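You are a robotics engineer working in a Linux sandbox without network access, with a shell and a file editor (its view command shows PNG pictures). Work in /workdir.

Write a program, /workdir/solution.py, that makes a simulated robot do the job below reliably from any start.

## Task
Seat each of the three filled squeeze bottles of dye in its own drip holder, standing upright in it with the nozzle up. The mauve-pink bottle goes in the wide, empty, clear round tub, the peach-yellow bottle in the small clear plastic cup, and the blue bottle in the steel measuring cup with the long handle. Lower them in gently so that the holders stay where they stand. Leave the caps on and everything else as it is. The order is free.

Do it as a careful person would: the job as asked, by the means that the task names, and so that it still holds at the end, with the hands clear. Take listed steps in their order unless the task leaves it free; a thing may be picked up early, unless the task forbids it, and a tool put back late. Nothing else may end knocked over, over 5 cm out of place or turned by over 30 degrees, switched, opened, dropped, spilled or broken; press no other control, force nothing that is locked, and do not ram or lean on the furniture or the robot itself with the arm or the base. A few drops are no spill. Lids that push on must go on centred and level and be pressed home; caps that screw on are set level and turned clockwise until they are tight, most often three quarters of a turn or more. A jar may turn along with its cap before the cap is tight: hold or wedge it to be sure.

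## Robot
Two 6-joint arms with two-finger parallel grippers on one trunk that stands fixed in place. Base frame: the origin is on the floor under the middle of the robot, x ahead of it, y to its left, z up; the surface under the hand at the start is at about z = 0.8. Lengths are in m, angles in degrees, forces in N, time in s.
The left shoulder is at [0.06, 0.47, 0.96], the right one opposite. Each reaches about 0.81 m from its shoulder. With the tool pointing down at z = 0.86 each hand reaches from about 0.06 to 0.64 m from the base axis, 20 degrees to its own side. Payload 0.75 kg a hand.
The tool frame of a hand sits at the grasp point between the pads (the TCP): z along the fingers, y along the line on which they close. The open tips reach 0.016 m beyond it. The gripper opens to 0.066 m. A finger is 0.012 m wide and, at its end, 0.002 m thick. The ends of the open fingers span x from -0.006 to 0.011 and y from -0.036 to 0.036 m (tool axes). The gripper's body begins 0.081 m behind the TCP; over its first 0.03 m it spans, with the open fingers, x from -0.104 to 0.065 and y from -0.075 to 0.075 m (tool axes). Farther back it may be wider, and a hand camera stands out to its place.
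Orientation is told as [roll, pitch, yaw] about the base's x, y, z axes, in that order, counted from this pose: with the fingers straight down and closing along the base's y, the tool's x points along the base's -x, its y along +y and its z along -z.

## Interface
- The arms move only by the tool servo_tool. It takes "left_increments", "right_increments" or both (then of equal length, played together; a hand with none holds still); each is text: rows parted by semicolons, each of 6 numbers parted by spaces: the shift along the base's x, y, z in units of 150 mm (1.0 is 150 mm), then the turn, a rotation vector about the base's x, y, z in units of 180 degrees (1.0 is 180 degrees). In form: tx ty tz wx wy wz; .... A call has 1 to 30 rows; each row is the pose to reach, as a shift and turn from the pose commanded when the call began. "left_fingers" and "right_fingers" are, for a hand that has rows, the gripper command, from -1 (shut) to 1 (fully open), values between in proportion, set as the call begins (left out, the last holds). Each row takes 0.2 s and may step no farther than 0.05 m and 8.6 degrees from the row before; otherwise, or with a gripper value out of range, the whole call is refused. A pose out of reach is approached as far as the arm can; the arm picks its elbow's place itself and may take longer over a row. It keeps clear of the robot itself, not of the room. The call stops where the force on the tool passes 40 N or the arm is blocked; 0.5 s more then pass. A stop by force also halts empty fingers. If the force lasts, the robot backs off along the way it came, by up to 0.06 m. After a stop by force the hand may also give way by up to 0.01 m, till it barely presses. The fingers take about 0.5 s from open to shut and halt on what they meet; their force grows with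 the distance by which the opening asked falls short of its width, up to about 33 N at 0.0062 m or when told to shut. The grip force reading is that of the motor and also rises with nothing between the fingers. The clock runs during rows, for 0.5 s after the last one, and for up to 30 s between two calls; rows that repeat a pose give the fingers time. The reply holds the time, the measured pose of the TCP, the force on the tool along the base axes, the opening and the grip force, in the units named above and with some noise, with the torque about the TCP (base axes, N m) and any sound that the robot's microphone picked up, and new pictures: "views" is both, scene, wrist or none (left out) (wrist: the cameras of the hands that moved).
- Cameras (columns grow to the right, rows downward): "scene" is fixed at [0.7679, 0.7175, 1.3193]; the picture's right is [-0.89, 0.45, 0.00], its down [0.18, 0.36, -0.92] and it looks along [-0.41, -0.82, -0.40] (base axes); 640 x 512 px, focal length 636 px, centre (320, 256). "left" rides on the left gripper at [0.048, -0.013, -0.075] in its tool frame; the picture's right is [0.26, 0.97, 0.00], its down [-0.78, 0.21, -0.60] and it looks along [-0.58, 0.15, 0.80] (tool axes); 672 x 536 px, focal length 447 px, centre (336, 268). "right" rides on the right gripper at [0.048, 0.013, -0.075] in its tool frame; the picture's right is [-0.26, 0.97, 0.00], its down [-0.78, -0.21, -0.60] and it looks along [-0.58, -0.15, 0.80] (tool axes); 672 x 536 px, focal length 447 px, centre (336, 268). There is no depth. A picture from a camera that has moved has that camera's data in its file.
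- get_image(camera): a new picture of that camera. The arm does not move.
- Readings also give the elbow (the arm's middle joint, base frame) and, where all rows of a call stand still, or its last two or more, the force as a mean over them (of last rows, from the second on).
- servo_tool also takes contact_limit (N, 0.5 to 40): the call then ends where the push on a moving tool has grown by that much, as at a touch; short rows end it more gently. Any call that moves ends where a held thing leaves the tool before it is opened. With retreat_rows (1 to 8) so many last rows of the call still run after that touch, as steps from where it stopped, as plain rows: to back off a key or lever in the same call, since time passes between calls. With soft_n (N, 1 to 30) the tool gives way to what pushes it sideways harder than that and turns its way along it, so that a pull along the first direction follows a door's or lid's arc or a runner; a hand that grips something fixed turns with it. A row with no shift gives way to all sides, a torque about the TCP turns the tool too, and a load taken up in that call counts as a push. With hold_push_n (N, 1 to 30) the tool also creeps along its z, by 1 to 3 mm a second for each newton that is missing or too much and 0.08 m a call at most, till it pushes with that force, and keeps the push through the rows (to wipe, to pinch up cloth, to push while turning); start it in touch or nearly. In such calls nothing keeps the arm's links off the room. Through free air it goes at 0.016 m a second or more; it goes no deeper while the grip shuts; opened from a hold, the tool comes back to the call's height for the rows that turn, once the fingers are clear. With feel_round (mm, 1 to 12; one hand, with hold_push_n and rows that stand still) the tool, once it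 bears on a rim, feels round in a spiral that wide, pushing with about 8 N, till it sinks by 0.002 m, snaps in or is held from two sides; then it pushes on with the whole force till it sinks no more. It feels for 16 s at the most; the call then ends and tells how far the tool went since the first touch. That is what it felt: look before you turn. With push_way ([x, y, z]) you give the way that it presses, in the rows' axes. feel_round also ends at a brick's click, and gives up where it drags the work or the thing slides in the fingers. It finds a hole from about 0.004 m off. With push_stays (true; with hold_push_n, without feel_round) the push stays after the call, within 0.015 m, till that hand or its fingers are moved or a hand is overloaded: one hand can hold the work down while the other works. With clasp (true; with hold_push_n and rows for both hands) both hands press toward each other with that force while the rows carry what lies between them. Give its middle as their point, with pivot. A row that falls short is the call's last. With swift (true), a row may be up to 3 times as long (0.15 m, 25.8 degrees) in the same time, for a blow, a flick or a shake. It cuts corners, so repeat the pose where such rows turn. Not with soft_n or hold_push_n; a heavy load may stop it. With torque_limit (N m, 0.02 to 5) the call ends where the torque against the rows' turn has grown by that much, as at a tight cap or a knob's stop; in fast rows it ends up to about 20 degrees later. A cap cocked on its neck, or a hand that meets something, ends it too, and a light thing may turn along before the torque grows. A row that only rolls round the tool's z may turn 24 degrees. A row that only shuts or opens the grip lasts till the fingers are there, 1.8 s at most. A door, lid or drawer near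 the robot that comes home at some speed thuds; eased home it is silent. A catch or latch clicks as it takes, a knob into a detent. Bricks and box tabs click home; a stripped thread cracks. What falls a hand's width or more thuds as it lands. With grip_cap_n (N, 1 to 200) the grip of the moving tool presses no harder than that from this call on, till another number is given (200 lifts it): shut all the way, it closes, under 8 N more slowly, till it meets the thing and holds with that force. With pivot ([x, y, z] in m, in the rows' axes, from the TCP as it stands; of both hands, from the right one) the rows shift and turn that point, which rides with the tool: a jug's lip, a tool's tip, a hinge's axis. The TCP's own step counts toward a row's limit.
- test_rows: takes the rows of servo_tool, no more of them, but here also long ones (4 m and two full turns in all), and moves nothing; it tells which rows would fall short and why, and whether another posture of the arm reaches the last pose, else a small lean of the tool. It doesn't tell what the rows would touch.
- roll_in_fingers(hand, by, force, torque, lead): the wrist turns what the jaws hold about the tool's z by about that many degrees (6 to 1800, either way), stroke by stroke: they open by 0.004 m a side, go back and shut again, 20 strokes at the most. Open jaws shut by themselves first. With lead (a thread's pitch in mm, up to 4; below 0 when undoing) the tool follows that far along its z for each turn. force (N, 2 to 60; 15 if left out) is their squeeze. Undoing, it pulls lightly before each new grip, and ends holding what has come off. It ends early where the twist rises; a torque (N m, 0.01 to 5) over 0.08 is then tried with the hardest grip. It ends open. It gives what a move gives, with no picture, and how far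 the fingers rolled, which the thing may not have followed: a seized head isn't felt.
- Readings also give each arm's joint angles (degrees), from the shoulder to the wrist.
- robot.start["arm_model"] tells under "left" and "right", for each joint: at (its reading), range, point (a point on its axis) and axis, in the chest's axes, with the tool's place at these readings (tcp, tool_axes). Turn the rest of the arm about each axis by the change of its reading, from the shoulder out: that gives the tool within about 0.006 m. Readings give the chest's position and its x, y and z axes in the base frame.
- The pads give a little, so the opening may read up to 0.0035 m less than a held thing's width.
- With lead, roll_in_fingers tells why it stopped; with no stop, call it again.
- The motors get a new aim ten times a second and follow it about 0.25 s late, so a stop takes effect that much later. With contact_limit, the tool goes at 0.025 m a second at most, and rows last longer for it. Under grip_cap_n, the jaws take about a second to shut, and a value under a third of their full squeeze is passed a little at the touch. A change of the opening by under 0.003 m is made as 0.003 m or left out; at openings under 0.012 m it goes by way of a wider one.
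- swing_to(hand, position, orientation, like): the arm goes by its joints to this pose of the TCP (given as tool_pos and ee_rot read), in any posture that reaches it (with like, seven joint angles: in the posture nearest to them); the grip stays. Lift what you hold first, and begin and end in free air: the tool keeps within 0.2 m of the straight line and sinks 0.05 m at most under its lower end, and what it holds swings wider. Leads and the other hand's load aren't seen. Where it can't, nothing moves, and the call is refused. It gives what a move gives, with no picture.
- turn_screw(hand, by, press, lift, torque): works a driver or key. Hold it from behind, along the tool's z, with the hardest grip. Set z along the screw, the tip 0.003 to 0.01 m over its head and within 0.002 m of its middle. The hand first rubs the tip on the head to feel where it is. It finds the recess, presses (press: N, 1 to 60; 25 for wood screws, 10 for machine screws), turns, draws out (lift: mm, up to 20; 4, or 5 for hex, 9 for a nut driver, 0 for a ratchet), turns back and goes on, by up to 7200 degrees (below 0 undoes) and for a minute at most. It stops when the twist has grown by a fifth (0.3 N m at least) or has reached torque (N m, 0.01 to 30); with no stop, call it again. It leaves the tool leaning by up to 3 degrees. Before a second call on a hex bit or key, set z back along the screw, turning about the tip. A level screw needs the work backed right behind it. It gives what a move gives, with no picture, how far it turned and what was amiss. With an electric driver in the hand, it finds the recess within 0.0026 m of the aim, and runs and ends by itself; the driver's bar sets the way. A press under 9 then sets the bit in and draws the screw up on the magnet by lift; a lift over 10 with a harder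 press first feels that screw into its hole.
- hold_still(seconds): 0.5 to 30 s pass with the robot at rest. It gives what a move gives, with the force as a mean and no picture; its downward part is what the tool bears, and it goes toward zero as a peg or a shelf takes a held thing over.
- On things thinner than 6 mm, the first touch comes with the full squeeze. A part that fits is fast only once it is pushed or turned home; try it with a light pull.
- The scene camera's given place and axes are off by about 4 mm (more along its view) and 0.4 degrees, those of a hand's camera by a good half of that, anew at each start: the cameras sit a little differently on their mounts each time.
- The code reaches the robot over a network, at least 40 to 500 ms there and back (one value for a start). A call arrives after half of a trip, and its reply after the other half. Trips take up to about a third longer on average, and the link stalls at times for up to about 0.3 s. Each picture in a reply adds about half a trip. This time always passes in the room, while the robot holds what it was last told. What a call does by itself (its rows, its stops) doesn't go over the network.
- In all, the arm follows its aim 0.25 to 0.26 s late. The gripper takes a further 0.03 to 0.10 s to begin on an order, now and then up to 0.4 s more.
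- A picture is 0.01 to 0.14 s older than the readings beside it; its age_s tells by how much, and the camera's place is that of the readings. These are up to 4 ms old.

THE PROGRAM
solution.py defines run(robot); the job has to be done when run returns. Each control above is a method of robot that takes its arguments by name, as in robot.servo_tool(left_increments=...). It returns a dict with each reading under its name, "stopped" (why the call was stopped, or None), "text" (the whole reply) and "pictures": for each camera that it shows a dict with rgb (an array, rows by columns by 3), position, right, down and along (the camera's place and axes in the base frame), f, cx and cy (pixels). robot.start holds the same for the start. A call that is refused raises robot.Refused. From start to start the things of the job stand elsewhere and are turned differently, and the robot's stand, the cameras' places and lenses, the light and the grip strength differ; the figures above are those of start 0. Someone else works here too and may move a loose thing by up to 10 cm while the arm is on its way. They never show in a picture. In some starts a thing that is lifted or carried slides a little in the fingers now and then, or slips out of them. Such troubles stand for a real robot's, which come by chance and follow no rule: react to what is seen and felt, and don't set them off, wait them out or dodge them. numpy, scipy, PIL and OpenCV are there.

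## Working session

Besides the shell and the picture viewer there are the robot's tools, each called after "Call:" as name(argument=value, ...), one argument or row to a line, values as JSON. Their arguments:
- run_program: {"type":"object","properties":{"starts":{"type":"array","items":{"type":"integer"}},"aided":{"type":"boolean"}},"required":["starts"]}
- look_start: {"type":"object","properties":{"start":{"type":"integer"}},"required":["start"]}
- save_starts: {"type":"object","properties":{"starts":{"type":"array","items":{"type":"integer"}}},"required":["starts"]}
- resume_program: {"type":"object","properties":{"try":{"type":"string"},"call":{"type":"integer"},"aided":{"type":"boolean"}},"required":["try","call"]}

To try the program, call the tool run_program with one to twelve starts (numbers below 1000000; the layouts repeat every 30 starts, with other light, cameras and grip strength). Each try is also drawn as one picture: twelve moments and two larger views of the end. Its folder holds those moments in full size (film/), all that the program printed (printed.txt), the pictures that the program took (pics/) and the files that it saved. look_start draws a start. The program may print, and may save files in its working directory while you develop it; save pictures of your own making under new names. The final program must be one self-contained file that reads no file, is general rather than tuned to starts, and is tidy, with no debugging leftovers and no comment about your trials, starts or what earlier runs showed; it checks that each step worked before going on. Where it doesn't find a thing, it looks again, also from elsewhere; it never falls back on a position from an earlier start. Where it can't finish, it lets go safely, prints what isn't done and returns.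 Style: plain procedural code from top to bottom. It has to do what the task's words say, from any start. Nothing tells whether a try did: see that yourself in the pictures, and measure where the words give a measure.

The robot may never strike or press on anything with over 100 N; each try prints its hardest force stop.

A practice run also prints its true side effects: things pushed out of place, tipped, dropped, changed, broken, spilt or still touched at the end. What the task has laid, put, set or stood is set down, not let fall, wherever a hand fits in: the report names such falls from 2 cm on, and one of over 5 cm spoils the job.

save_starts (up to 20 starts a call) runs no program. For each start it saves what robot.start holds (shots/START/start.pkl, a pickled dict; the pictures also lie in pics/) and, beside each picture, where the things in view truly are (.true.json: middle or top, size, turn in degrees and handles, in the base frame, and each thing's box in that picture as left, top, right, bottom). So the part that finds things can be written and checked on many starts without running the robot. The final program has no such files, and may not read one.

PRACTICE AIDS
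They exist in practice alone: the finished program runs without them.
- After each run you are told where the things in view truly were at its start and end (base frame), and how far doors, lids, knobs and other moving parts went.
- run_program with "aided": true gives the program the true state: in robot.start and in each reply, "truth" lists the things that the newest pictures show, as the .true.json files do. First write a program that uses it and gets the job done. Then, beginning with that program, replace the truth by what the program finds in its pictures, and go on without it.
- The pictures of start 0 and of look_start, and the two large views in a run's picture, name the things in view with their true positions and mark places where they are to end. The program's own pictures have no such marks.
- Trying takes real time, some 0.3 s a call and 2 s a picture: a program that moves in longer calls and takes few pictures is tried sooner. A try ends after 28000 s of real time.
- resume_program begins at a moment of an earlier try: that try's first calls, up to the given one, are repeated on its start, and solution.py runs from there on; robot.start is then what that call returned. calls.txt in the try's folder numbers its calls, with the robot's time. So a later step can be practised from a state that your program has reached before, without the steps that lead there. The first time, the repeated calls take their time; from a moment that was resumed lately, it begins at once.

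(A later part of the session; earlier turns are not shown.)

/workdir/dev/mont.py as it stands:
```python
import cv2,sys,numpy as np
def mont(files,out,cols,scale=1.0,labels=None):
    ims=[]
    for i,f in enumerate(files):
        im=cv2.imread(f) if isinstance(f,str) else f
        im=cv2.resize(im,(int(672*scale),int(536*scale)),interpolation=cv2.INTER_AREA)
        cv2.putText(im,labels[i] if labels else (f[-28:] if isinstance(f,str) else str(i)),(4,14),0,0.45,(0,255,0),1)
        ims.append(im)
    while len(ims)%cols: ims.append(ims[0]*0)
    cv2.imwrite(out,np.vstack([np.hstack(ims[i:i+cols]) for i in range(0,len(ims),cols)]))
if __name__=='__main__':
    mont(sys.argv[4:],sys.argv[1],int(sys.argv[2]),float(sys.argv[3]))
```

Call:
run_program(
  starts=[12,33,3,19,30,35,13,0],
  aided=true,
)

```text
start 12: the program ran to its end; ended at 459 s after 274 calls; force stops 0; side effects: none; picture: runs/009_start12/film.png
truly, at the start (base frame, m): yellow dye bottle middle [0.439, -0.286, 0.885], turned -131.0 degrees; clear mixing cup middle [0.674, -0.32, 0.84], turned 83.0 degrees; fuchsia dye bottle middle [0.483, 0.11, 0.885], turned 136.0 degrees; clean dye tub middle [0.66, 0.141, 0.846], turned -106.0 degrees; turquoise dye bottle middle [0.56, -0.058, 0.885], turned -7.0 degrees; measuring cup middle [0.764, -0.154, 0.826], turned 5.0 degrees; red nozzle tip middle [0.439, -0.286, 1.003], turned -131.0 degrees; nozzle cap middle [0.439, -0.286, 0.982], turned -131.0 degrees; red nozzle tip middle [0.483, 0.11, 1.003], turned 136.0 degrees; nozzle cap middle [0.483, 0.11, 0.982], turned 136.0 degrees; red nozzle tip middle [0.56, -0.058, 1.003], turned -7.0 degrees; nozzle cap middle [0.56, -0.058, 0.982], turned -7.0 degrees;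 round dye tub middle [0.496, -0.501, 0.846], turned -80.0 degrees; pink cloth bundle middle [0.496, -0.502, 0.834]; square dye tub middle [0.681, -0.504, 0.838], turned -86.0 degrees; red cloth bundle middle [0.681, -0.505, 0.827]
truly, at the end (base frame, m): yellow dye bottle middle [0.675, -0.32, 0.889], turned -169.0 degrees; clear mixing cup middle [0.675, -0.319, 0.84], turned 83.0 degrees; fuchsia dye bottle middle [0.659, 0.139, 0.889], turned 178.0 degrees; clean dye tub middle [0.66, 0.141, 0.846], turned -106.0 degrees; turquoise dye bottle middle [0.724, -0.155, 0.889], turned 12.0 degrees; measuring cup middle [0.764, -0.154, 0.826], turned 5.0 degrees; round dye tub middle [0.496, -0.501, 0.846], turned -80.0 degrees; pink cloth bundle middle [0.496, -0.502, 0.834]; red nozzle tip middle [0.675, -0.32, 1.007], turned -169.0 degrees; nozzle cap middle [0.675, -0.32, 0.986], turned -169.0 degrees

start 33: the program ran to its end; ended at 377 s after 264 calls; force stops 0; side effects: none; picture: runs/009_start33/film.png
truly, at the start (base frame, m): yellow dye bottle middle [0.392, -0.229, 0.885], turned -13.0 degrees; clear mixing cup middle [0.577, -0.237, 0.84], turned -131.0 degrees; fuchsia dye bottle middle [0.348, 0.31, 0.885], turned -10.0 degrees; clean dye tub middle [0.624, 0.312, 0.846], turned -84.0 degrees; turquoise dye bottle middle [0.369, -0.022, 0.885], turned -70.0 degrees; measuring cup middle [0.568, 0.04, 0.826], turned 140.0 degrees; red nozzle tip middle [0.369, -0.022, 1.003], turned -70.0 degrees; nozzle cap middle [0.369, -0.022, 0.982], turned -70.0 degrees; red nozzle tip middle [0.348, 0.31, 1.003], turned -10.0 degrees; red nozzle tip middle [0.392, -0.229, 1.003], turned -13.0 degrees; nozzle cap middle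 [0.348, 0.31, 0.982], turned -10.0 degrees; nozzle cap middle [0.392, -0.229, 0.982], turned -13.0 degrees; round dye tub middle [0.446, -0.401, 0.846], turned -80.0 degrees; pink cloth bundle middle [0.446, -0.402, 0.834]
truly, at the end (base frame, m): yellow dye bottle middle [0.578, -0.236, 0.889], turned -11.0 degrees; clear mixing cup middle [0.578, -0.237, 0.84], turned -131.0 degrees; fuchsia dye bottle middle [0.626, 0.314, 0.889], turned -24.0 degrees; clean dye tub middle [0.624, 0.312, 0.846], turned -84.0 degrees; turquoise dye bottle middle [0.602, 0.011, 0.889], turned -78.0 degrees; measuring cup middle [0.568, 0.04, 0.826], turned 140.0 degrees; round dye tub middle [0.446, -0.401, 0.846], turned -80.0 degrees; red nozzle tip middle [0.578, -0.236, 1.007], turned -11.0 degrees; pink cloth bundle middle [0.446, -0.402, 0.834]; red nozzle tip middle [0.626, 0.314, 1.006], turned -24.0 degrees; nozzle cap middle [0.578, -0.236, 0.986], turned -11.0 degrees; nozzle cap middle [0.626, 0.314, 0.985], turned -24.0 degrees

start 3: the program ran to its end; ended at 364 s after 229 calls; force stops 0; side effects: none; picture: runs/009_start3/film.png
truly, at the start (base frame, m): yellow dye bottle middle [0.392, -0.229, 0.885], turned -13.0 degrees; clear mixing cup middle [0.577, -0.237, 0.84], turned -131.0 degrees; fuchsia dye bottle middle [0.348, 0.31, 0.885], turned -10.0 degrees; clean dye tub middle [0.624, 0.312, 0.846], turned -84.0 degrees; turquoise dye bottle middle [0.369, -0.022, 0.885], turned -70.0 degrees; measuring cup middle [0.568, 0.04, 0.826], turned 140.0 degrees; red nozzle tip middle [0.348, 0.31, 1.003], turned -10.0 degrees; red nozzle tip middle [0.369, -0.022, 1.003], turned -70.0 degrees; nozzle cap middle [0.348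, 0.31, 0.982], turned -10.0 degrees; red nozzle tip middle [0.392, -0.229, 1.003], turned -13.0 degrees; nozzle cap middle [0.369, -0.022, 0.982], turned -70.0 degrees; nozzle cap middle [0.392, -0.229, 0.982], turned -13.0 degrees; round dye tub middle [0.446, -0.401, 0.846], turned -80.0 degrees; pink cloth bundle middle [0.446, -0.402, 0.834]
truly, at the end (base frame, m): yellow dye bottle middle [0.577, -0.235, 0.889], turned 0.0 degrees; clear mixing cup middle [0.577, -0.235, 0.84], turned -131.0 degrees; fuchsia dye bottle middle [0.625, 0.312, 0.889], turned -80.0 degrees; clean dye tub middle [0.624, 0.312, 0.846], turned -84.0 degrees; turquoise dye bottle middle [0.599, 0.01, 0.889], turned -73.0 degrees; measuring cup middle [0.568, 0.04, 0.826], turned 140.0 degrees; red nozzle tip middle [0.577, -0.235, 1.007], turned 0.0 degrees; round dye tub middle [0.446, -0.401, 0.846], turned -80.0 degrees; pink cloth bundle middle [0.446, -0.402, 0.834]; red nozzle tip middle [0.625, 0.312, 1.006], turned -80.0 degrees; nozzle cap middle [0.577, -0.235, 0.986], turned 0.0 degrees; nozzle cap middle [0.625, 0.312, 0.985], turned -80.0 degrees

start 19: the program ran to its end; ended at 396 s after 216 calls; force stops 0; side effects: none; picture: runs/009_start19/film.png
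truly, at the start (base frame, m): yellow dye bottle middle [0.322, -0.215, 0.885], turned -29.0 degrees; clear mixing cup middle [0.694, -0.138, 0.84], turned -21.0 degrees; fuchsia dye bottle middle [0.345, 0.368, 0.885], turned 155.0 degrees; clean dye tub middle [0.566, 0.159, 0.846], turned 151.0 degrees; turquoise dye bottle middle [0.43, -0.01, 0.885], turned -35.0 degrees; measuring cup middle [0.445, -0.106, 0.826], turned 176.0 degrees; red nozzle tip middle [0.322, -0.215, 1.003], turned -29.0 degrees; nozzle cap middle [0.322, -0.215, 0.982], turned -29.0 degrees; red nozzle tip middle [0.43, -0.01, 1.003], turned -35.0 degrees; nozzle cap middle [0.43, -0.01, 0.982], turned -35.0 degrees; red nozzle tip middle [0.345, 0.368, 1.003], turned 155.0 degrees; nozzle cap middle [0.345, 0.368, 0.982], turned 155.0 degrees; round dye tub middle [0.446, -0.401, 0.846], turned -80.0 degrees; pink cloth bundle middle [0.446, -0.402, 0.834]
truly, at the end (base frame, m): yellow dye bottle middle [0.696, -0.139, 0.889], turned -74.0 degrees; clear mixing cup middle [0.696, -0.139, 0.84], turned -22.0 degrees; fuchsia dye bottle middle [0.568, 0.159, 0.889], turned 98.0 degrees; clean dye tub middle [0.566, 0.159, 0.846], turned 151.0 degrees; turquoise dye bottle middle [0.49, -0.11, 0.889], turned -105.0 degrees; measuring cup middle [0.445, -0.106, 0.826], turned 176.0 degrees; round dye tub middle [0.446, -0.401, 0.846], turned -80.0 degrees; pink cloth bundle middle [0.446, -0.402, 0.834]; red nozzle tip middle [0.49, -0.11, 1.007], turned -105.0 degrees; red nozzle tip middle [0.568, 0.159, 1.006], turned 98.0 degrees; nozzle cap middle [0.49, -0.11, 0.986], turned -105.0 degrees; nozzle cap middle [0.568, 0.159, 0.985], turned 98.0 degrees

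start 30: the program ran to its end; ended at 385 s after 252 calls; force stops 0; side effects: none; picture: runs/009_start30/film.png
truly, at the start (base frame, m): yellow dye bottle middle [0.327, -0.079, 0.885], turned -119.0 degrees; clear mixing cup middle [0.56, -0.264, 0.84], turned -92.0 degrees; fuchsia dye bottle middle [0.367, 0.14, 0.885], turned -95.0 degrees; clean dye tub middle [0.571, 0.232, 0.846], turned 16.0 degrees; turquoise dye bottle middle [0.276, 0.17, 0.885], turned 30.0 degrees; measuring cup middle [0.643, -0.063, 0.826], turned -69.0 degrees; red nozzle tip middle [0.276, 0.17, 1.003], turned 30.0 degrees; red nozzle tip middle [0.367, 0.14, 1.003], turned -95.0 degrees; red nozzle tip middle [0.327, -0.079, 1.003], turned -119.0 degrees; nozzle cap middle [0.276, 0.17, 0.982], turned 30.0 degrees; nozzle cap middle [0.367, 0.14, 0.982], turned -95.0 degrees; nozzle cap middle [0.327, -0.079, 0.982], turned -119.0 degrees; round dye tub middle [0.396, -0.401, 0.846], turned -80.0 degrees; pink cloth bundle middle [0.396, -0.402, 0.834]
truly, at the end (base frame, m): yellow dye bottle middle [0.56, -0.26, 0.889], turned 140.0 degrees; clear mixing cup middle [0.559, -0.26, 0.84], turned -92.0 degrees; fuchsia dye bottle middle [0.573, 0.23, 0.889], turned 3.0 degrees; clean dye tub middle [0.571, 0.232, 0.846], turned 16.0 degrees; turquoise dye bottle middle [0.629, -0.022, 0.889], turned 12.0 degrees; measuring cup middle [0.643, -0.063, 0.826], turned -69.0 degrees; red nozzle tip middle [0.56, -0.261, 1.006], turned 140.0 degrees; round dye tub middle [0.396, -0.401, 0.846], turned -80.0 degrees; pink cloth bundle middle [0.396, -0.402, 0.834]; nozzle cap middle [0.56, -0.26, 0.986], turned 140.0 degrees; red nozzle tip middle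 [0.573, 0.23, 1.006], turned 3.0 degrees; nozzle cap middle [0.573, 0.23, 0.985], turned 3.0 degrees; square dye tub middle [0.581, -0.404, 0.838], turned -86.0 degrees; red cloth bundle middle [0.581, -0.404, 0.827]

start 35: the program ran to its end; ended at 374 s after 270 calls; force stops 0; side effects: none; picture: runs/009_start35/film.png
truly, at the start (base frame, m): yellow dye bottle middle [0.325, -0.245, 0.885], turned 12.0 degrees; clear mixing cup middle [0.421, -0.15, 0.84], turned 8.0 degrees; fuchsia dye bottle middle [0.481, 0.336, 0.885], turned -55.0 degrees; clean dye tub middle [0.526, 0.158, 0.846], turned 101.0 degrees; turquoise dye bottle middle [0.331, 0.168, 0.885], turned 139.0 degrees; measuring cup middle [0.576, -0.045, 0.826], turned 28.0 degrees; red nozzle tip middle [0.331, 0.168, 1.003], turned 139.0 degrees; nozzle cap middle [0.331, 0.168, 0.982], turned 139.0 degrees; red nozzle tip middle [0.328, -0.245, 1.003], turned 12.0 degrees; nozzle cap middle [0.327, -0.245, 0.982], turned 12.0 degrees; red nozzle tip middle [0.481, 0.336, 1.003], turned -55.0 degrees; nozzle cap middle [0.481, 0.336, 0.982], turned -55.0 degrees; round dye tub middle [0.446, -0.401, 0.846], turned -80.0 degrees; pink cloth bundle middle [0.446, -0.402, 0.834]
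truly, at the end (base frame, m): yellow dye bottle middle [0.422, -0.147, 0.889], turned -67.0 degrees; clear mixing cup middle [0.421, -0.148, 0.84], turned 8.0 degrees; fuchsia dye bottle middle [0.527, 0.161, 0.889], turned -56.0 degrees; clean dye tub middle [0.526, 0.158, 0.846], turned 101.0 degrees; turquoise dye bottle middle [0.542, -0.101, 0.889], turned 120.0 degrees; measuring cup middle [0.57, -0.072, 0.826], turned 46.0 degrees; red nozzle tip middle [0.422, -0.147, 1.007], turned -67.0 degrees; nozzle cap middle [0.422, -0.147, 0.986], turned -67.0 degrees; red nozzle tip middle [0.527, 0.161, 1.006], turned -56.0 degrees; round dye tub middle [0.446, -0.401, 0.846], turned -80.0 degrees; pink cloth bundle middle [0.446, -0.402, 0.834]; nozzle cap middle [0.527, 0.161, 0.985], turned -56.0 degrees; red nozzle tip middle [0.542, -0.101, 1.007], turned 120.0 degrees

start 13: the program ran to its end; ended at 326 s after 215 calls; force stops 0; side effects: none; picture: runs/009_start13/film.png
truly, at the start (base frame, m): yellow dye bottle middle [0.284, -0.196, 0.885], turned 24.0 degrees; clear mixing cup middle [0.498, -0.202, 0.84], turned 7.0 degrees; fuchsia dye bottle middle [0.386, 0.246, 0.885], turned 58.0 degrees; clean dye tub middle [0.574, 0.112, 0.846], turned -90.0 degrees; turquoise dye bottle middle [0.288, 0.115, 0.885], turned 43.0 degrees; measuring cup middle [0.426, -0.064, 0.826], turned 33.0 degrees; red nozzle tip middle [0.288, 0.115, 1.003], turned 43.0 degrees; nozzle cap middle [0.288, 0.115, 0.982], turned 43.0 degrees; red nozzle tip middle [0.284, -0.196, 1.003], turned 24.0 degrees; nozzle cap middle [0.284, -0.196, 0.982], turned 24.0 degrees; red nozzle tip middle [0.386, 0.246, 1.003], turned 58.0 degrees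; nozzle cap middle [0.386, 0.246, 0.982], turned 58.0 degrees; round dye tub middle [0.396, -0.401, 0.846], turned -80.0 degrees; pink cloth bundle middle [0.396, -0.402, 0.834]
truly, at the end (base frame, m): yellow dye bottle middle [0.499, -0.203, 0.889], turned -7.0 degrees; clear mixing cup middle [0.499, -0.203, 0.84], turned 8.0 degrees; fuchsia dye bottle middle [0.575, 0.112, 0.889], turned 97.0 degrees; clean dye tub middle [0.574, 0.112, 0.846], turned -90.0 degrees; turquoise dye bottle middle [0.393, -0.085, 0.889], turned 66.0 degrees; measuring cup middle [0.426, -0.064, 0.826], turned 33.0 degrees; red nozzle tip middle [0.499, -0.203, 1.007], turned -7.0 degrees; round dye tub middle [0.396, -0.401, 0.846], turned -80.0 degrees; nozzle cap middle [0.499, -0.203, 0.986], turned -7.0 degrees; pink cloth bundle middle [0.396, -0.402, 0.834]; red nozzle tip middle [0.393, -0.085, 1.007], turned 66.0 degrees; nozzle cap middle [0.393, -0.085, 0.986], turned 66.0 degrees; red nozzle tip middle [0.575, 0.112, 1.006], turned 97.0 degrees; square dye tub middle [0.581, -0.404, 0.838], turned -86.0 degrees

start 0: the program ran to its end; ended at 364 s after 239 calls; force stops 0; side effects: none; picture: runs/009_start0/film.png
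truly, at the start (base frame, m): yellow dye bottle middle [0.327, -0.079, 0.885], turned -119.0 degrees; clear mixing cup middle [0.56, -0.264, 0.84], turned -92.0 degrees; fuchsia dye bottle middle [0.367, 0.14, 0.885], turned -95.0 degrees; clean dye tub middle [0.571, 0.232, 0.846], turned 16.0 degrees; turquoise dye bottle middle [0.276, 0.17, 0.885], turned 30.0 degrees; measuring cup middle [0.643, -0.063, 0.826], turned -69.0 degrees; red nozzle tip middle [0.276, 0.17, 1.003], turned 30.0 degrees; red nozzle tip middle [0.327, -0.079, 1.003], turned -119.0 degrees; red nozzle tip middle [0.367, 0.14, 1.003], turned -95.0 degrees; nozzle cap middle [0.276, 0.17, 0.982], turned 30.0 degrees; nozzle cap middle [0.367, 0.14, 0.982], turned -95.0 degrees; nozzle cap middle [0.327, -0.079, 0.982], turned -119.0 degrees; round dye tub middle [0.396, -0.401, 0.846], turned -80.0 degrees; pink cloth bundle middle [0.396, -0.402, 0.834]
truly, at the end (base frame, m): yellow dye bottle middle [0.561, -0.266, 0.889], turned -166.0 degrees; clear mixing cup middle [0.562, -0.266, 0.84], turned -92.0 degrees; fuchsia dye bottle middle [0.576, 0.245, 0.889], turned -149.0 degrees; clean dye tub middle [0.571, 0.232, 0.846], turned 16.0 degrees; turquoise dye bottle middle [0.628, -0.022, 0.889], turned 15.0 degrees; measuring cup middle [0.644, -0.063, 0.826], turned -69.0 degrees; red nozzle tip middle [0.561, -0.266, 1.007], turned -166.0 degrees; round dye tub middle [0.396, -0.401, 0.846], turned -80.0 degrees; nozzle cap middle [0.561, -0.266, 0.986], turned -166.0 degrees; pink cloth bundle middle [0.396, -0.402, 0.834]; red nozzle tip middle [0.576, 0.245, 1.006], turned -149.0 degrees; nozzle cap middle [0.576, 0.245, 0.985], turned -149.0 degrees; square dye tub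 middle [0.581, -0.404, 0.838], turned -86.0 degrees; red cloth bundle middle [0.581, -0.404, 0.827]
```

```bash
cd /workdir && grep -n -A42 "PLAN ('blue" runs/009_start35/diag.txt | sed -E 's/(clear|empty|full |mauve|yello) [-0-9.]+\/[0-9.]+(\([^)]*\))?//g' | cut -c1-200 | head -60; echo; grep -A30 "PLAN ('mauve" runs/009_start0/diag.txt | sed -E 's/(clear|steel|full |blue |yello) [-0-9.]+\/[0-9.]+(\([^)]*\))?//g' | cut -c1-200
```

```text
2:PLAN ('blue bottle', 'right', 'pitch 30', 'cost 0.74')
3- look 1 call 27 t68 rs:  steel 0.48/1.0(1,4,0)  blue  0.57/1.1(0,3,0)   
4- look 2 call 32 t73 rs:  steel 0.48/1.0(1,4,0)  blue  0.52/1.1(0,3,0)   
5- take -> True call 35 gaps [0.0661, 0.0483]
6- post_lookout -> True call 36 gaps [0.0661, 0.0483]
7- look 3 call 39 t86 ls:  steel 0.80/2.0(2,4,0)     blue  0.18/0.4(1,4,-1)
8-    held: rel [-208.4 234.3 -0.5] tilt [-0.1 -0.0] slide [0.1 0.1] [0.3 -0.0 0.3] gap 0.0483 TRUE rel [-207.9 233.7 0.0] tilt 0
9- look 4 call 44 t92 ls:  steel 0.82/2.0(2,4,0)     blue  0.22/0.4(0,4,-2)
10-    held: rel [-209.2 237.1 125.2] tilt [0.1 -0.6] slide [0.2 -0.7] [0.5 0.0 0.4] gap 0.0483 TRUE rel [-206.9 235.7 127.0] tilt 1
11- carry -> True call 46 gaps [0.0661, 0.0479]
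12- look 5 call 49 t102 ls:  steel 0.77/2.0(2,3,0)     blue  0.64/1.3(0,4,0)
13-    held: rel [-0.2 3.0 97.7] tilt [-0.1 -2.4] slide [0.2 -2.1] [-0.0 0.1 0.0] gap 0.0479 TRUE rel [2.1 -1.3 97.0] tilt 1
14- look 6 call 55 t107 ls:  steel 0.72/1.8(2,3,0)     blue  0.71/1.3(0,3,1)
15-    held: rel [0.8 -2.4 69.0] tilt [-0.4 1.7] slide [-0.3 -0.7] [0.4 0.0 0.2] gap 0.0479 TRUE rel [2.1 -0.3 68.0] tilt 1
16- look 7 call 63 t114 ls:  steel 0.63/1.7(2,3,0)     blue  0.68/1.3(1,6,0)
17-    held: rel [1.3 1.5 38.5] tilt [-0.0 0.3] slide [-0.4 -0.6] [1.9 0.0 0.0] gap 0.0479 TRUE rel [2.1 -1.3 38.0] tilt 1
18- look 8 call 68 t119 ls:  steel 0.65/1.7(2,3,0)     blue  0.46/1.3(1,-1,-4)
19-    held: rel [0.2 -8.8 13.0] tilt [0.0 1.1] slide [-0.4 0.5] [-2.0 -0.2 -5.1] gap 0.0479 TRUE rel [1.1 -3.3 17.0] tilt 1
20- look 9 call 77 t126 ls:  steel 0.65/1.7(2,3,0)     blue  0.36/1.3(0,21,4)
21-    held: rel [-4.7 50.1 22.1] tilt [1.5 -20.2] slide [3.4 -20.3] [5.6 -0.4 11.8] gap 0.0479 TRUE rel [-0.9 2.7 12.0] tilt 1
22- look 10 call 86 t136 ls:  steel 0.54/1.6(2,4,0)*NEW*     blue  0.43/1.3(0,20,-6)
23-    held: rel [-5.9 27.7 18.6] tilt [0.4 4.1] slide [3.2 -15.8] [8.1 0.2 7.2] gap 0.0479 TRUE rel [-3.8 17.2 24.0] tilt 19
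24- lower -> False call 86 gaps [0.0661, 0.0479]
25- post_lookout -> True call 87 gaps [0.0661, 0.0479]
26- look 11 call 90 t140 ls:  steel 0.51/1.4(2,3,0)     blue  0.56/1.3(0,7,5)
27-    held: rel [-3.7 -9.0 34.6] tilt [-1.0 19.7] slide [-0.6 -0.3] [1.3 -0.1 7.4] gap 0.0479 TRUE rel [-3.8 16.2 24.0] tilt 19
28- look 12 call 94 t145 ls:  steel 0.81/2.0(2,4,0)     blue  0.41/1.0(1,2,-1)
29-    held: rel [0.8 -9.8 122.9] tilt [-0.8 14.9] slide [-0.6 -1.5] [-0.9 -0.1 0.6] gap 0.0479 TRUE rel [0.2 14.2 121.0] tilt 15
30- carry -> True call 95 gaps [0.0661, 0.0479]
31- look 13 call 98 t148 ls:  steel 0.82/2.0(2,3,0)     blue  0.52/1.2(2,2,-1)
32-    held: rel [-3.6 -38.1 111.0] tilt [0.8 14.9] slide [-0.0 -1.2] [-0.9 -0.4 0.2] gap 0.0479 TRUE rel [-2.8 -14.8 109.0] tilt 15
33- look 14 call 104 t154 ls:  steel 0.81/2.0(2,3,0)     blue  0.54/1.1(2,4,0)
34-    held: rel [-0.4 -0.3 112.5] tilt [-0.4 0.6] slide [-0.4 -0.9] [-0.3 -0.2 -0.1] gap 0.0479 TRUE rel [-0.8 0.2 113.0] tilt 0
35- look 15 call 111 t162 ls:  steel 0.74/1.8(2,3,0)     blue  0.80/1.6(2,3,0)
36-    held: rel [-0.2 1.4 69.2] tilt [0.2 -0.4] slide [-0.3 -0.9] [-0.4 -0.1 -0.6] gap 0.0479 TRUE rel [0.2 1.2 69.0] tilt 1
37- look 16 call 117 t167 ls:  steel 0.68/1.7(2,3,0)     blue  0.83/1.6(1,3,-1)
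38-    held: rel [-0.9 0.2 38.1] tilt [0.4 -0.2] slide [-0.0 -1.2] [-0.4 -0.1 -1.0] gap 0.0479 TRUE rel [0.2 0.2 39.0] tilt 1
39- look 17 call 124 t173 ls:  steel 0.72/1.7(2,3,0)     blue  0.60/1.5(2,2,-1)
40-    held: rel [-1.3 0.3 20.3] tilt [0.5 0.2] slide [-0.0 -1.2] [-0.9 -0.3 -0.9] gap 0.0479 TRUE rel [-0.8 1.2 21.0] tilt 1
41- look 18 call 130 t179 ls:  steel 0.73/1.7(3,3,0)     blue  0.60/1.4(2,3,0)
42-    held: rel [0.6 1.5 3.4] tilt [-0.1 -0.6] slide [0.1 -1.3] [-0.8 -0.3 -1.1] gap 0.0479 TRUE rel [1.2 0.2 4.0] tilt 0
43- lower -> True call 130 gaps [0.0661, 0.0479]
44- seat -> True call 130 gaps [0.0661, 0.0479]

PLAN ('mauve bottle', 'left', 'pitch 45', 'cost 0.97')
 look 23 call 158 t260 ls:    mauve 0.84/1.6(-1,2,0)  empty 0.66/1.4(-1,0,0) 
 look 24 call 163 t265 ls:    mauve 0.85/1.6(-1,2,0)  empty 0.62/1.1(-1,0,0) 
 take -> True call 168 gaps [0.0474, 0.066]
 post_lookout -> True call 170 gaps [0.0474, 0.066]
 look 25 call 173 t283 rs:     empty 0.82/1.7(-1,0,0)  mauve 0.47/0.9(-1,0,-1)
    held: rel [-203.9 -92.9 -0.7] tilt [-0.3 0.1] slide [0.0 0.2] [-0.2 0.0 -0.2] gap 0.0474 TRUE rel [-204.0 -93.0 0.0] tilt 0
 look 26 call 178 t289 rs:     empty 0.85/1.7(-1,0,0)  mauve 0.53/0.9(-1,1,-1)
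    held: rel [-204.7 -92.0 124.3] tilt [-0.0 -0.2] slide [0.1 -0.4] [-0.9 0.1 0.2] gap 0.0468 TRUE rel [-204.0 -93.0 125.0] tilt 0
 carry -> True call 180 gaps [0.0462, 0.066]
 look 27 call 183 t298 rs:     empty 0.78/1.6(-1,0,0)  mauve 0.86/1.7(-1,-1,0)
    held: rel [1.1 -0.3 138.6] tilt [-0.6 1.0] slide [0.1 -0.9] [-2.1 -0.0 -0.4] gap 0.0462 TRUE rel [1.0 2.0 139.0] tilt 1
 look 28 call 189 t304 rs:     empty 0.78/1.6(-1,0,0)  mauve 0.82/1.7(-1,0,0)
    held: rel [-1.0 -0.0 107.7] tilt [0.0 -0.1] slide [0.1 -1.0] [-2.3 0.1 -0.0] gap 0.0462 TRUE rel [-1.0 0.0 108.0] tilt 0
 look 29 call 195 t310 rs:     empty 0.79/1.5(-1,0,0)  mauve 0.77/1.7(-1,0,1)
    held: rel [-0.5 0.4 78.5] tilt [0.3 0.2] slide [0.2 -1.1] [-2.6 0.2 0.4] gap 0.0462 TRUE rel [0.0 1.0 78.0] tilt 0
 look 30 call 202 t317 rs:     empty 0.72/1.4(-1,0,0)  mauve 0.83/1.7(-2,-2,2)
    held: rel [-2.6 -3.2 18.7] tilt [0.4 0.8] slide [-0.5 -1.7] [-2.0 -0.1 1.5] gap 0.0462 TRUE rel [-1.0 0.0 17.0] tilt 0
 look 31 call 208 t322 rs:     empty 0.70/1.4(-1,0,0)  mauve 0.86/1.7(-1,-3,3)
    held: rel [1.0 -3.0 19.9] tilt [0.2 1.1] slide [-1.2 -2.2] [-1.6 -0.2 2.8] gap 0.0462 TRUE rel [2.0 2.0 17.0] tilt 1
 look 32 call 217 t329 rs:     empty 0.73/1.4(-1,0,0)  mauve 0.77/1.7(-2,-5,5)
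    held: rel [-2.7 -1.4 18.5] tilt [1.1 1.3] slide [-2.4 -2.9] [-1.7 -0.4 4.9] gap 0.0462 TRUE rel [0.0 5.0 14.0] tilt 2
 look 33 call 221 t333 rs:     empty 0.72/1.4(-1,0,0)  mauve 0.72/1.7(-2,-5,6)
    held: rel [-0.9 -2.2 19.2] tilt [0.3 1.3] slide [-3.6 -4.0] [-1.8 -0.3 7.1] gap 0.0462 TRUE rel [1.0 5.0 13.0] tilt 4
 look 34 call 227 t341 rs:     empty 0.70/1.4(-1,0,0)  mauve 0.75/1.7(-2,-2,3)
    held: rel [3.4 5.0 8.2] tilt [-1.0 -1.9] slide [-2.4 -2.0] [-2.4 0.0 3.4] gap 0.0462 TRUE rel [3.0 4.0 5.0] tilt 5
 lower -> True call 227 gaps [0.0462, 0.066]
 seat -> True call 227 gaps [0.0462, 0.066]
 let_go -> None call 230 gaps [0.066, 0.066]
 look 35 call 234 t348 lrs:    mauve 1.31/2.5(-1,-2,0)  empty 0.90/1.8(-1,-1,0) 
 look 36 call 239 t363 s:    mauve 0.43/0.9(-1,-2,0)  empty 0.48/0.8(-1,-1,0) 
```

```bash
cd /workdir/dev && R=../runs/009_start35; python3 mont.py ../view/a.png 3 0.9 $R/look07_left.jpg $R/look08_left.jpg $R/look09_left.jpg $R/look07_scene.jpg $R/look08_scene.jpg $R/look09_scene.jpg
```

```text
(no output)
```

View /workdir/view/a.png

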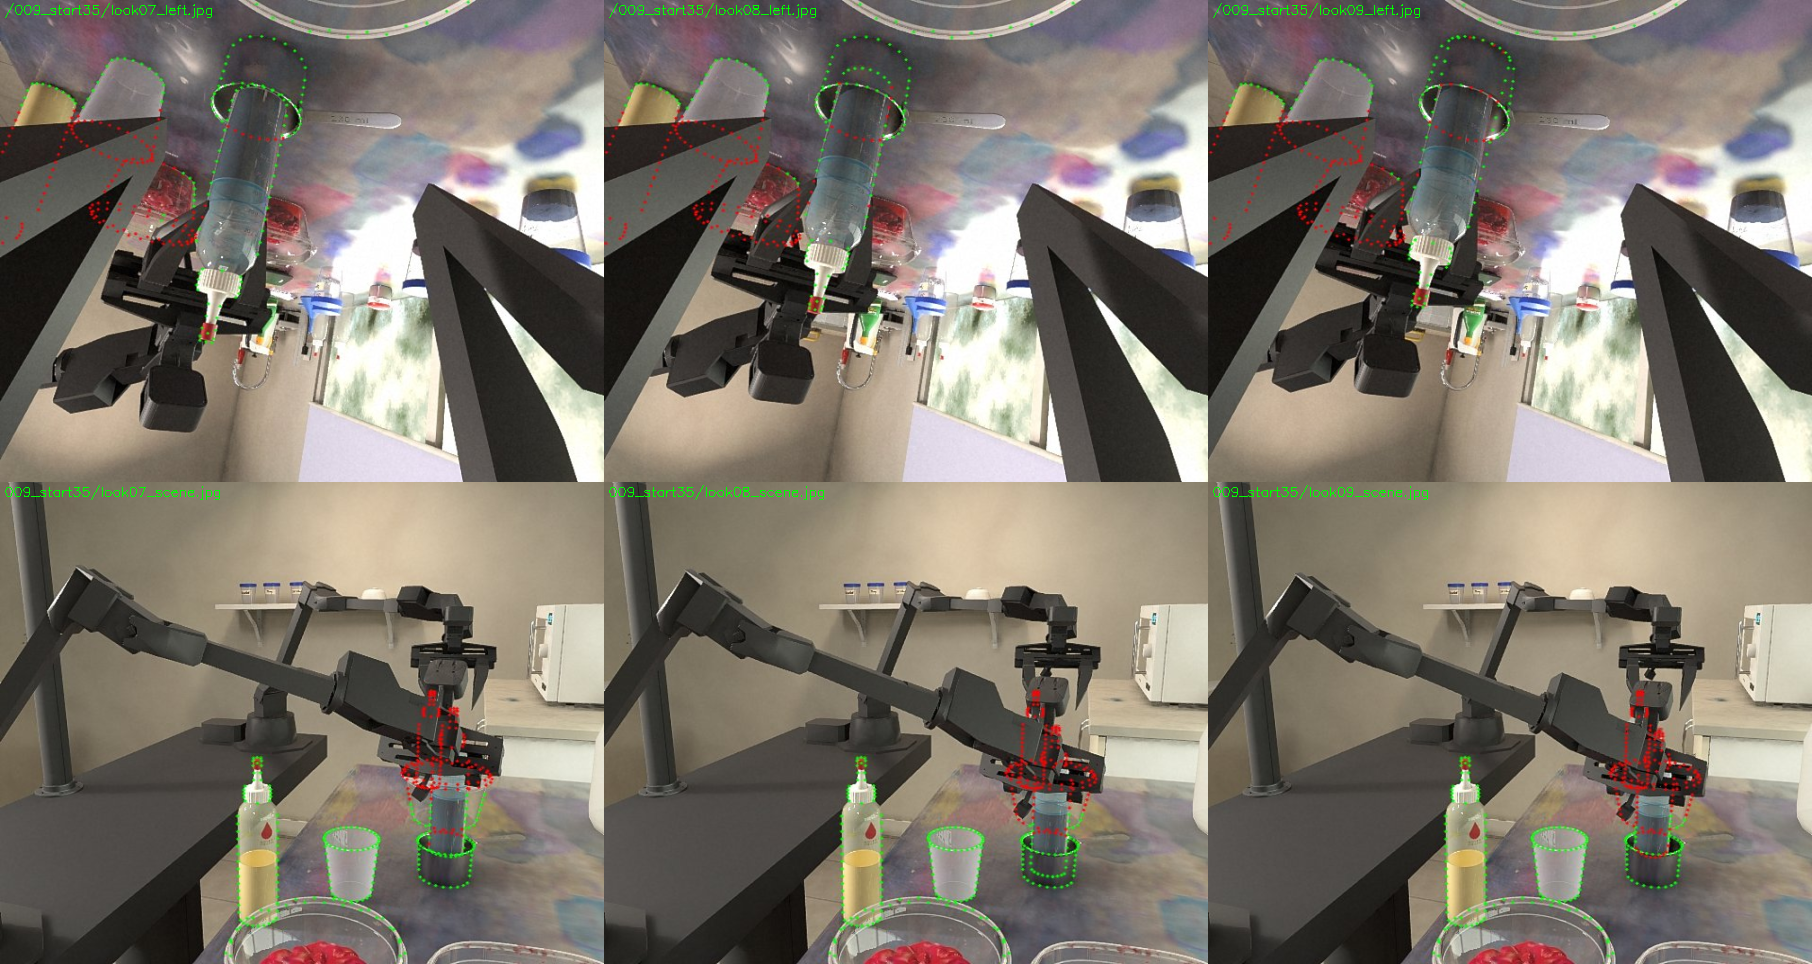

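```bash
cd /workdir && ls && cat build.sh && wc -l src/*.py && cat src/p1.py
```

```text
__pycache__
build.sh
dev
pics
runs
shots
solution.py
src
src_v1
start0
view
#!/bin/bash
cd /workdir
python3 - "$@" <<'PY'
import sys,glob
parts=[open(f).read().strip('\n') for f in sorted(glob.glob('src/p*.py'))]
text='\n\n\n'.join(parts)+'\n'
open('dev/core.py','w').write(text)
open('solution.py','w').write(text+''.join(open(f).read() for f in sys.argv[1:]))
PY
python3 -m py_compile solution.py && wc -l dev/core.py
  191 src/p1.py
  478 src/p2.py
  246 src/p3.py
  373 src/p4.py
 1288 total
"""Seat three squeeze bottles of dye upright in their drip holders.

Bottles and holders are found by matching their outlines in the pictures.  One
Kalman filter holds their places together with the errors of the cameras and of
the arms' joints, so that every picture also calibrates the robot.  Each bottle
is gripped by its upper body, carried over its holder and lowered in steps while
the free hand's camera and the scene camera watch.

Lengths are in metres and angles in radians.  A pose is a pair (position, axes);
a twist is a small turn and shift (three numbers each) of a pose.
"""
from functools import cache
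from itertools import chain, permutations, product
from types import SimpleNamespace as Record

import cv2
import numpy as np
from scipy.ndimage import maximum_filter
from scipy.spatial.distance import cdist
from scipy.spatial.transform import Rotation

DEG = np.pi / 180
UP = np.array([0.0, 0.0, 1.0])
TABLE = 0.8
HOLDER_OF = {"mauve bottle": "empty tub", "yellow bottle": "clear cup", "blue bottle": "steel cup"}
OTHER = {"left": "right", "right": "left"}


# ---------------------------------------------------------------- the arms

SHOULDER = {"left": np.array([0.06, 0.47, 0.96]), "right": np.array([0.06, -0.47, 0.96])}
UPPER_ARM, FOREARM, HAND = 0.3059, 0.300, 0.1998
CRANK = 11.31 * DEG  # the upper arm leans this much at a shoulder reading of zero


def turn(vector):
    """Rotation matrices of rotation vectors."""
    return Rotation.from_rotvec(vector).as_matrix()


def turn_of(matrix):
    """Rotation vectors of rotation matrices."""
    return Rotation.from_matrix(matrix).as_rotvec()


def about(axis, angle):
    """Rotation matrices of angles about one axis."""
    angle, cross = np.asarray(angle)[..., None, None], skew(axis)
    return np.eye(3) + np.sin(angle) * cross + (1 - np.cos(angle)) * (cross @ cross)


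def about_y(angle):
    return about([0.0, 1.0, 0.0], angle)


def about_z(angle):
    return about(UP, angle)


def skew(v):
    return np.array([[0, -v[2], v[1]], [v[2], 0, -v[0]], [-v[1], v[0], 0]])


def unit(v):
    return v / np.maximum(np.linalg.norm(v, axis=-1, keepdims=True), 1e-12)


def heading_of(v):
    return np.arctan2(v[..., 1], v[..., 0])


def compose(outer, inner):
    return outer[0] + outer[1] @ inner[0], outer[1] @ inner[1]


def inverse(pose):
    return -pose[0] @ pose[1], pose[1].T


def tool_axes(heading, pitch):
    """Axes of a hand that points along `heading`, `pitch` below level, its jaws level."""
    return about_z(heading) @ about_y(pitch + np.pi / 2)


def solve_arm(hand, pos, axes):
    """Joint angles, elbow and wrist for tool poses; poses out of reach give a straight arm."""
    wrist = pos - HAND * axes[..., 2]
    span = wrist - SHOULDER[hand]
    cosine = ((span ** 2).sum(-1) - UPPER_ARM ** 2 - FOREARM ** 2) / (2 * UPPER_ARM * FOREARM)
    bend = np.arccos(np.clip(cosine, -1, 1))
    waist = heading_of(span)
    lean = (np.arctan2(np.hypot(span[..., 0], span[..., 1]), span[..., 2])
            - np.arctan2(FOREARM * np.sin(bend), UPPER_ARM + FOREARM * np.cos(bend)))
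    forearm = about_z(waist) @ about_y(lean + bend)
    rest = np.swapaxes(forearm, -1, -2) @ axes
    joints = np.stack([waist, lean - CRANK, bend + CRANK,
                       np.arctan2(rest[..., 1, 2], rest[..., 0, 2]),
                       np.arccos(np.clip(rest[..., 2, 2], -1, 1)),
                       np.arctan2(rest[..., 2, 1], -rest[..., 2, 0])], -1)
    return joints, wrist - FOREARM * forearm[..., 2], wrist


def arm_error_map(hand, pose):
    """Twist of the tool for each of an arm's errors: six joint offsets and the tool's own twist."""
    pos, axes = pose
    joints, elbow, wrist = solve_arm(hand, pos, axes)
    forearm = about_z(joints[0]) @ about_y(joints[1] + joints[2])
    hinge = forearm[:, 1]
    wrist_hinge = (forearm @ about_z(joints[3]))[:, 1]
    spins = np.array([UP, hinge, hinge, forearm[:, 2], wrist_hinge, axes[:, 2]])
    pivots = np.array([SHOULDER[hand], SHOULDER[hand], elbow, wrist, wrist, wrist])
    by_joints = np.vstack([spins.T, np.cross(spins, pos - pivots).T])
    return np.hstack([by_joints, np.kron(np.eye(2), axes)])


def arm_balls(hand, pos, axes, gap=0.066):
    """Centres and radii of balls that cover the fingers, the gripper and the arm."""
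    half = gap / 2
    parts = [(x, side * (half + y), z, r) for side in (-1, 1) for x, y, z, r in (
        (0.002, 0.002, 0.010, 0.007), (0.002, 0.005, -0.005, 0.009), (0.0, 0.009, -0.025, 0.013),
        (0.0, 0.014, -0.048, 0.018), (0.0, 0.018, -0.072, 0.022))]
    parts += [(x, y, -0.103, 0.024) for x in (-0.02, 0.02) for y in (-0.053, -0.018, 0.018, 0.053)]
    parts += [(0.050, 0.013 if hand == "right" else -0.013, -0.085, 0.018),
              (-0.085, 0.0, -0.112, 0.032), (-0.05, 0.0, -0.135, 0.03),
              (0.0, 0.0, -0.14, 0.042), (0.0, 0.0, -0.18, 0.04)]
    parts = np.array(parts)
    _, elbow, wrist = solve_arm(hand, pos, axes)
    share = np.linspace(0, 1, 7)[:, None]
    wrist, elbow = wrist[..., None, :], elbow[..., None, :]
    centres = np.concatenate([pos[..., None, :] + parts[:, :3] @ np.swapaxes(axes, -1, -2),
                              wrist + share * (elbow - wrist),
                              elbow + share[1:5] * (SHOULDER[hand] - elbow)], -2)
    return centres, np.r_[parts[:, 3], np.full(11, 0.038)]


# ---------------------------------------------------------------- the filter
#
# A belief is a pair (mean, covariance) of all unknown errors.  A body is a
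# nominal pose plus the linear map from some of those errors to its twist.

SCENE_DOUBT = np.r_[np.full(3, 0.45 * DEG), np.full(3, 0.005)]
ARM_BIAS = np.r_[0, 0, -1.0 * DEG, np.zeros(9)]
ARM_DOUBT = np.r_[np.array([1.1, 0.8, 1.0, 3.0, 2.0, 2.2, 0.3, 0.3, 0.3]) * DEG, np.full(3, 0.004)]
PLAY_DOUBT = np.r_[np.full(3, 0.3 * DEG), np.full(3, 0.002)]
STANDING_DOUBT = np.array([0.6 * DEG, 0.6 * DEG, 0, 0.008, 0.008, 0.0007])
RELEASED_DOUBT = np.array([1.5 * DEG, 1.5 * DEG, 0, 0.003, 0.003, 0.002])
SLIDE_DOUBT = np.array([0.5 * DEG, 2 * DEG, 0, 0.0015, 0.0005, 0.004])  # in the bottle's axes, y across the jaws


def extend(belief, doubt, start=0.0, parent=None, share=0.0):
    """Add unknowns, optionally as a share of older ones; returns the belief and their slots."""
    mean, cov = belief
    old, new = len(mean), len(doubt)
    link = np.zeros((new, old))
    if parent is not None:
        link[np.arange(new), parent] = share
    across = link @ cov
    cov = np.block([[cov, across.T], [across, across @ link.T + np.diag(np.square(doubt))]])
    return (np.r_[mean, link @ mean + start], cov), np.arange(old, old + new)


def free_body(belief, pose, doubt):
    """Add a body whose twist is an unknown of its own."""
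    belief, slots = extend(belief, doubt)
    return belief, Record(pos=pose[0], axes=pose[1], slots=slots, map=np.eye(6))


def shift_pivot(offset):
    """Matrix that restates a twist for a point `offset` away."""
    return np.block([[np.eye(3), np.zeros((3, 3))], [-skew(offset), np.eye(3)]])


def riding_on(body, pos, axes):
    """A body at another nominal pose that shares the errors of `body`."""
    return Record(pos=pos, axes=axes, slots=body.slots, map=shift_pivot(pos - body.pos) @ body.map)


def pose_of(body, mean):
    twist = body.map @ mean[body.slots]
    return body.pos + twist[3:], turn(twist[:3]) @ body.axes


def relative_map(thing, camera, mean):
    """Map from all unknowns to the twist of a thing as the camera sees it."""
    result = np.zeros((6, len(mean)))
    offset = pose_of(thing, mean)[0] - pose_of(camera, mean)[0]
    result[:, thing.slots] += thing.map
    result[:, camera.slots] -= shift_pivot(offset) @ camera.map
    return result
```

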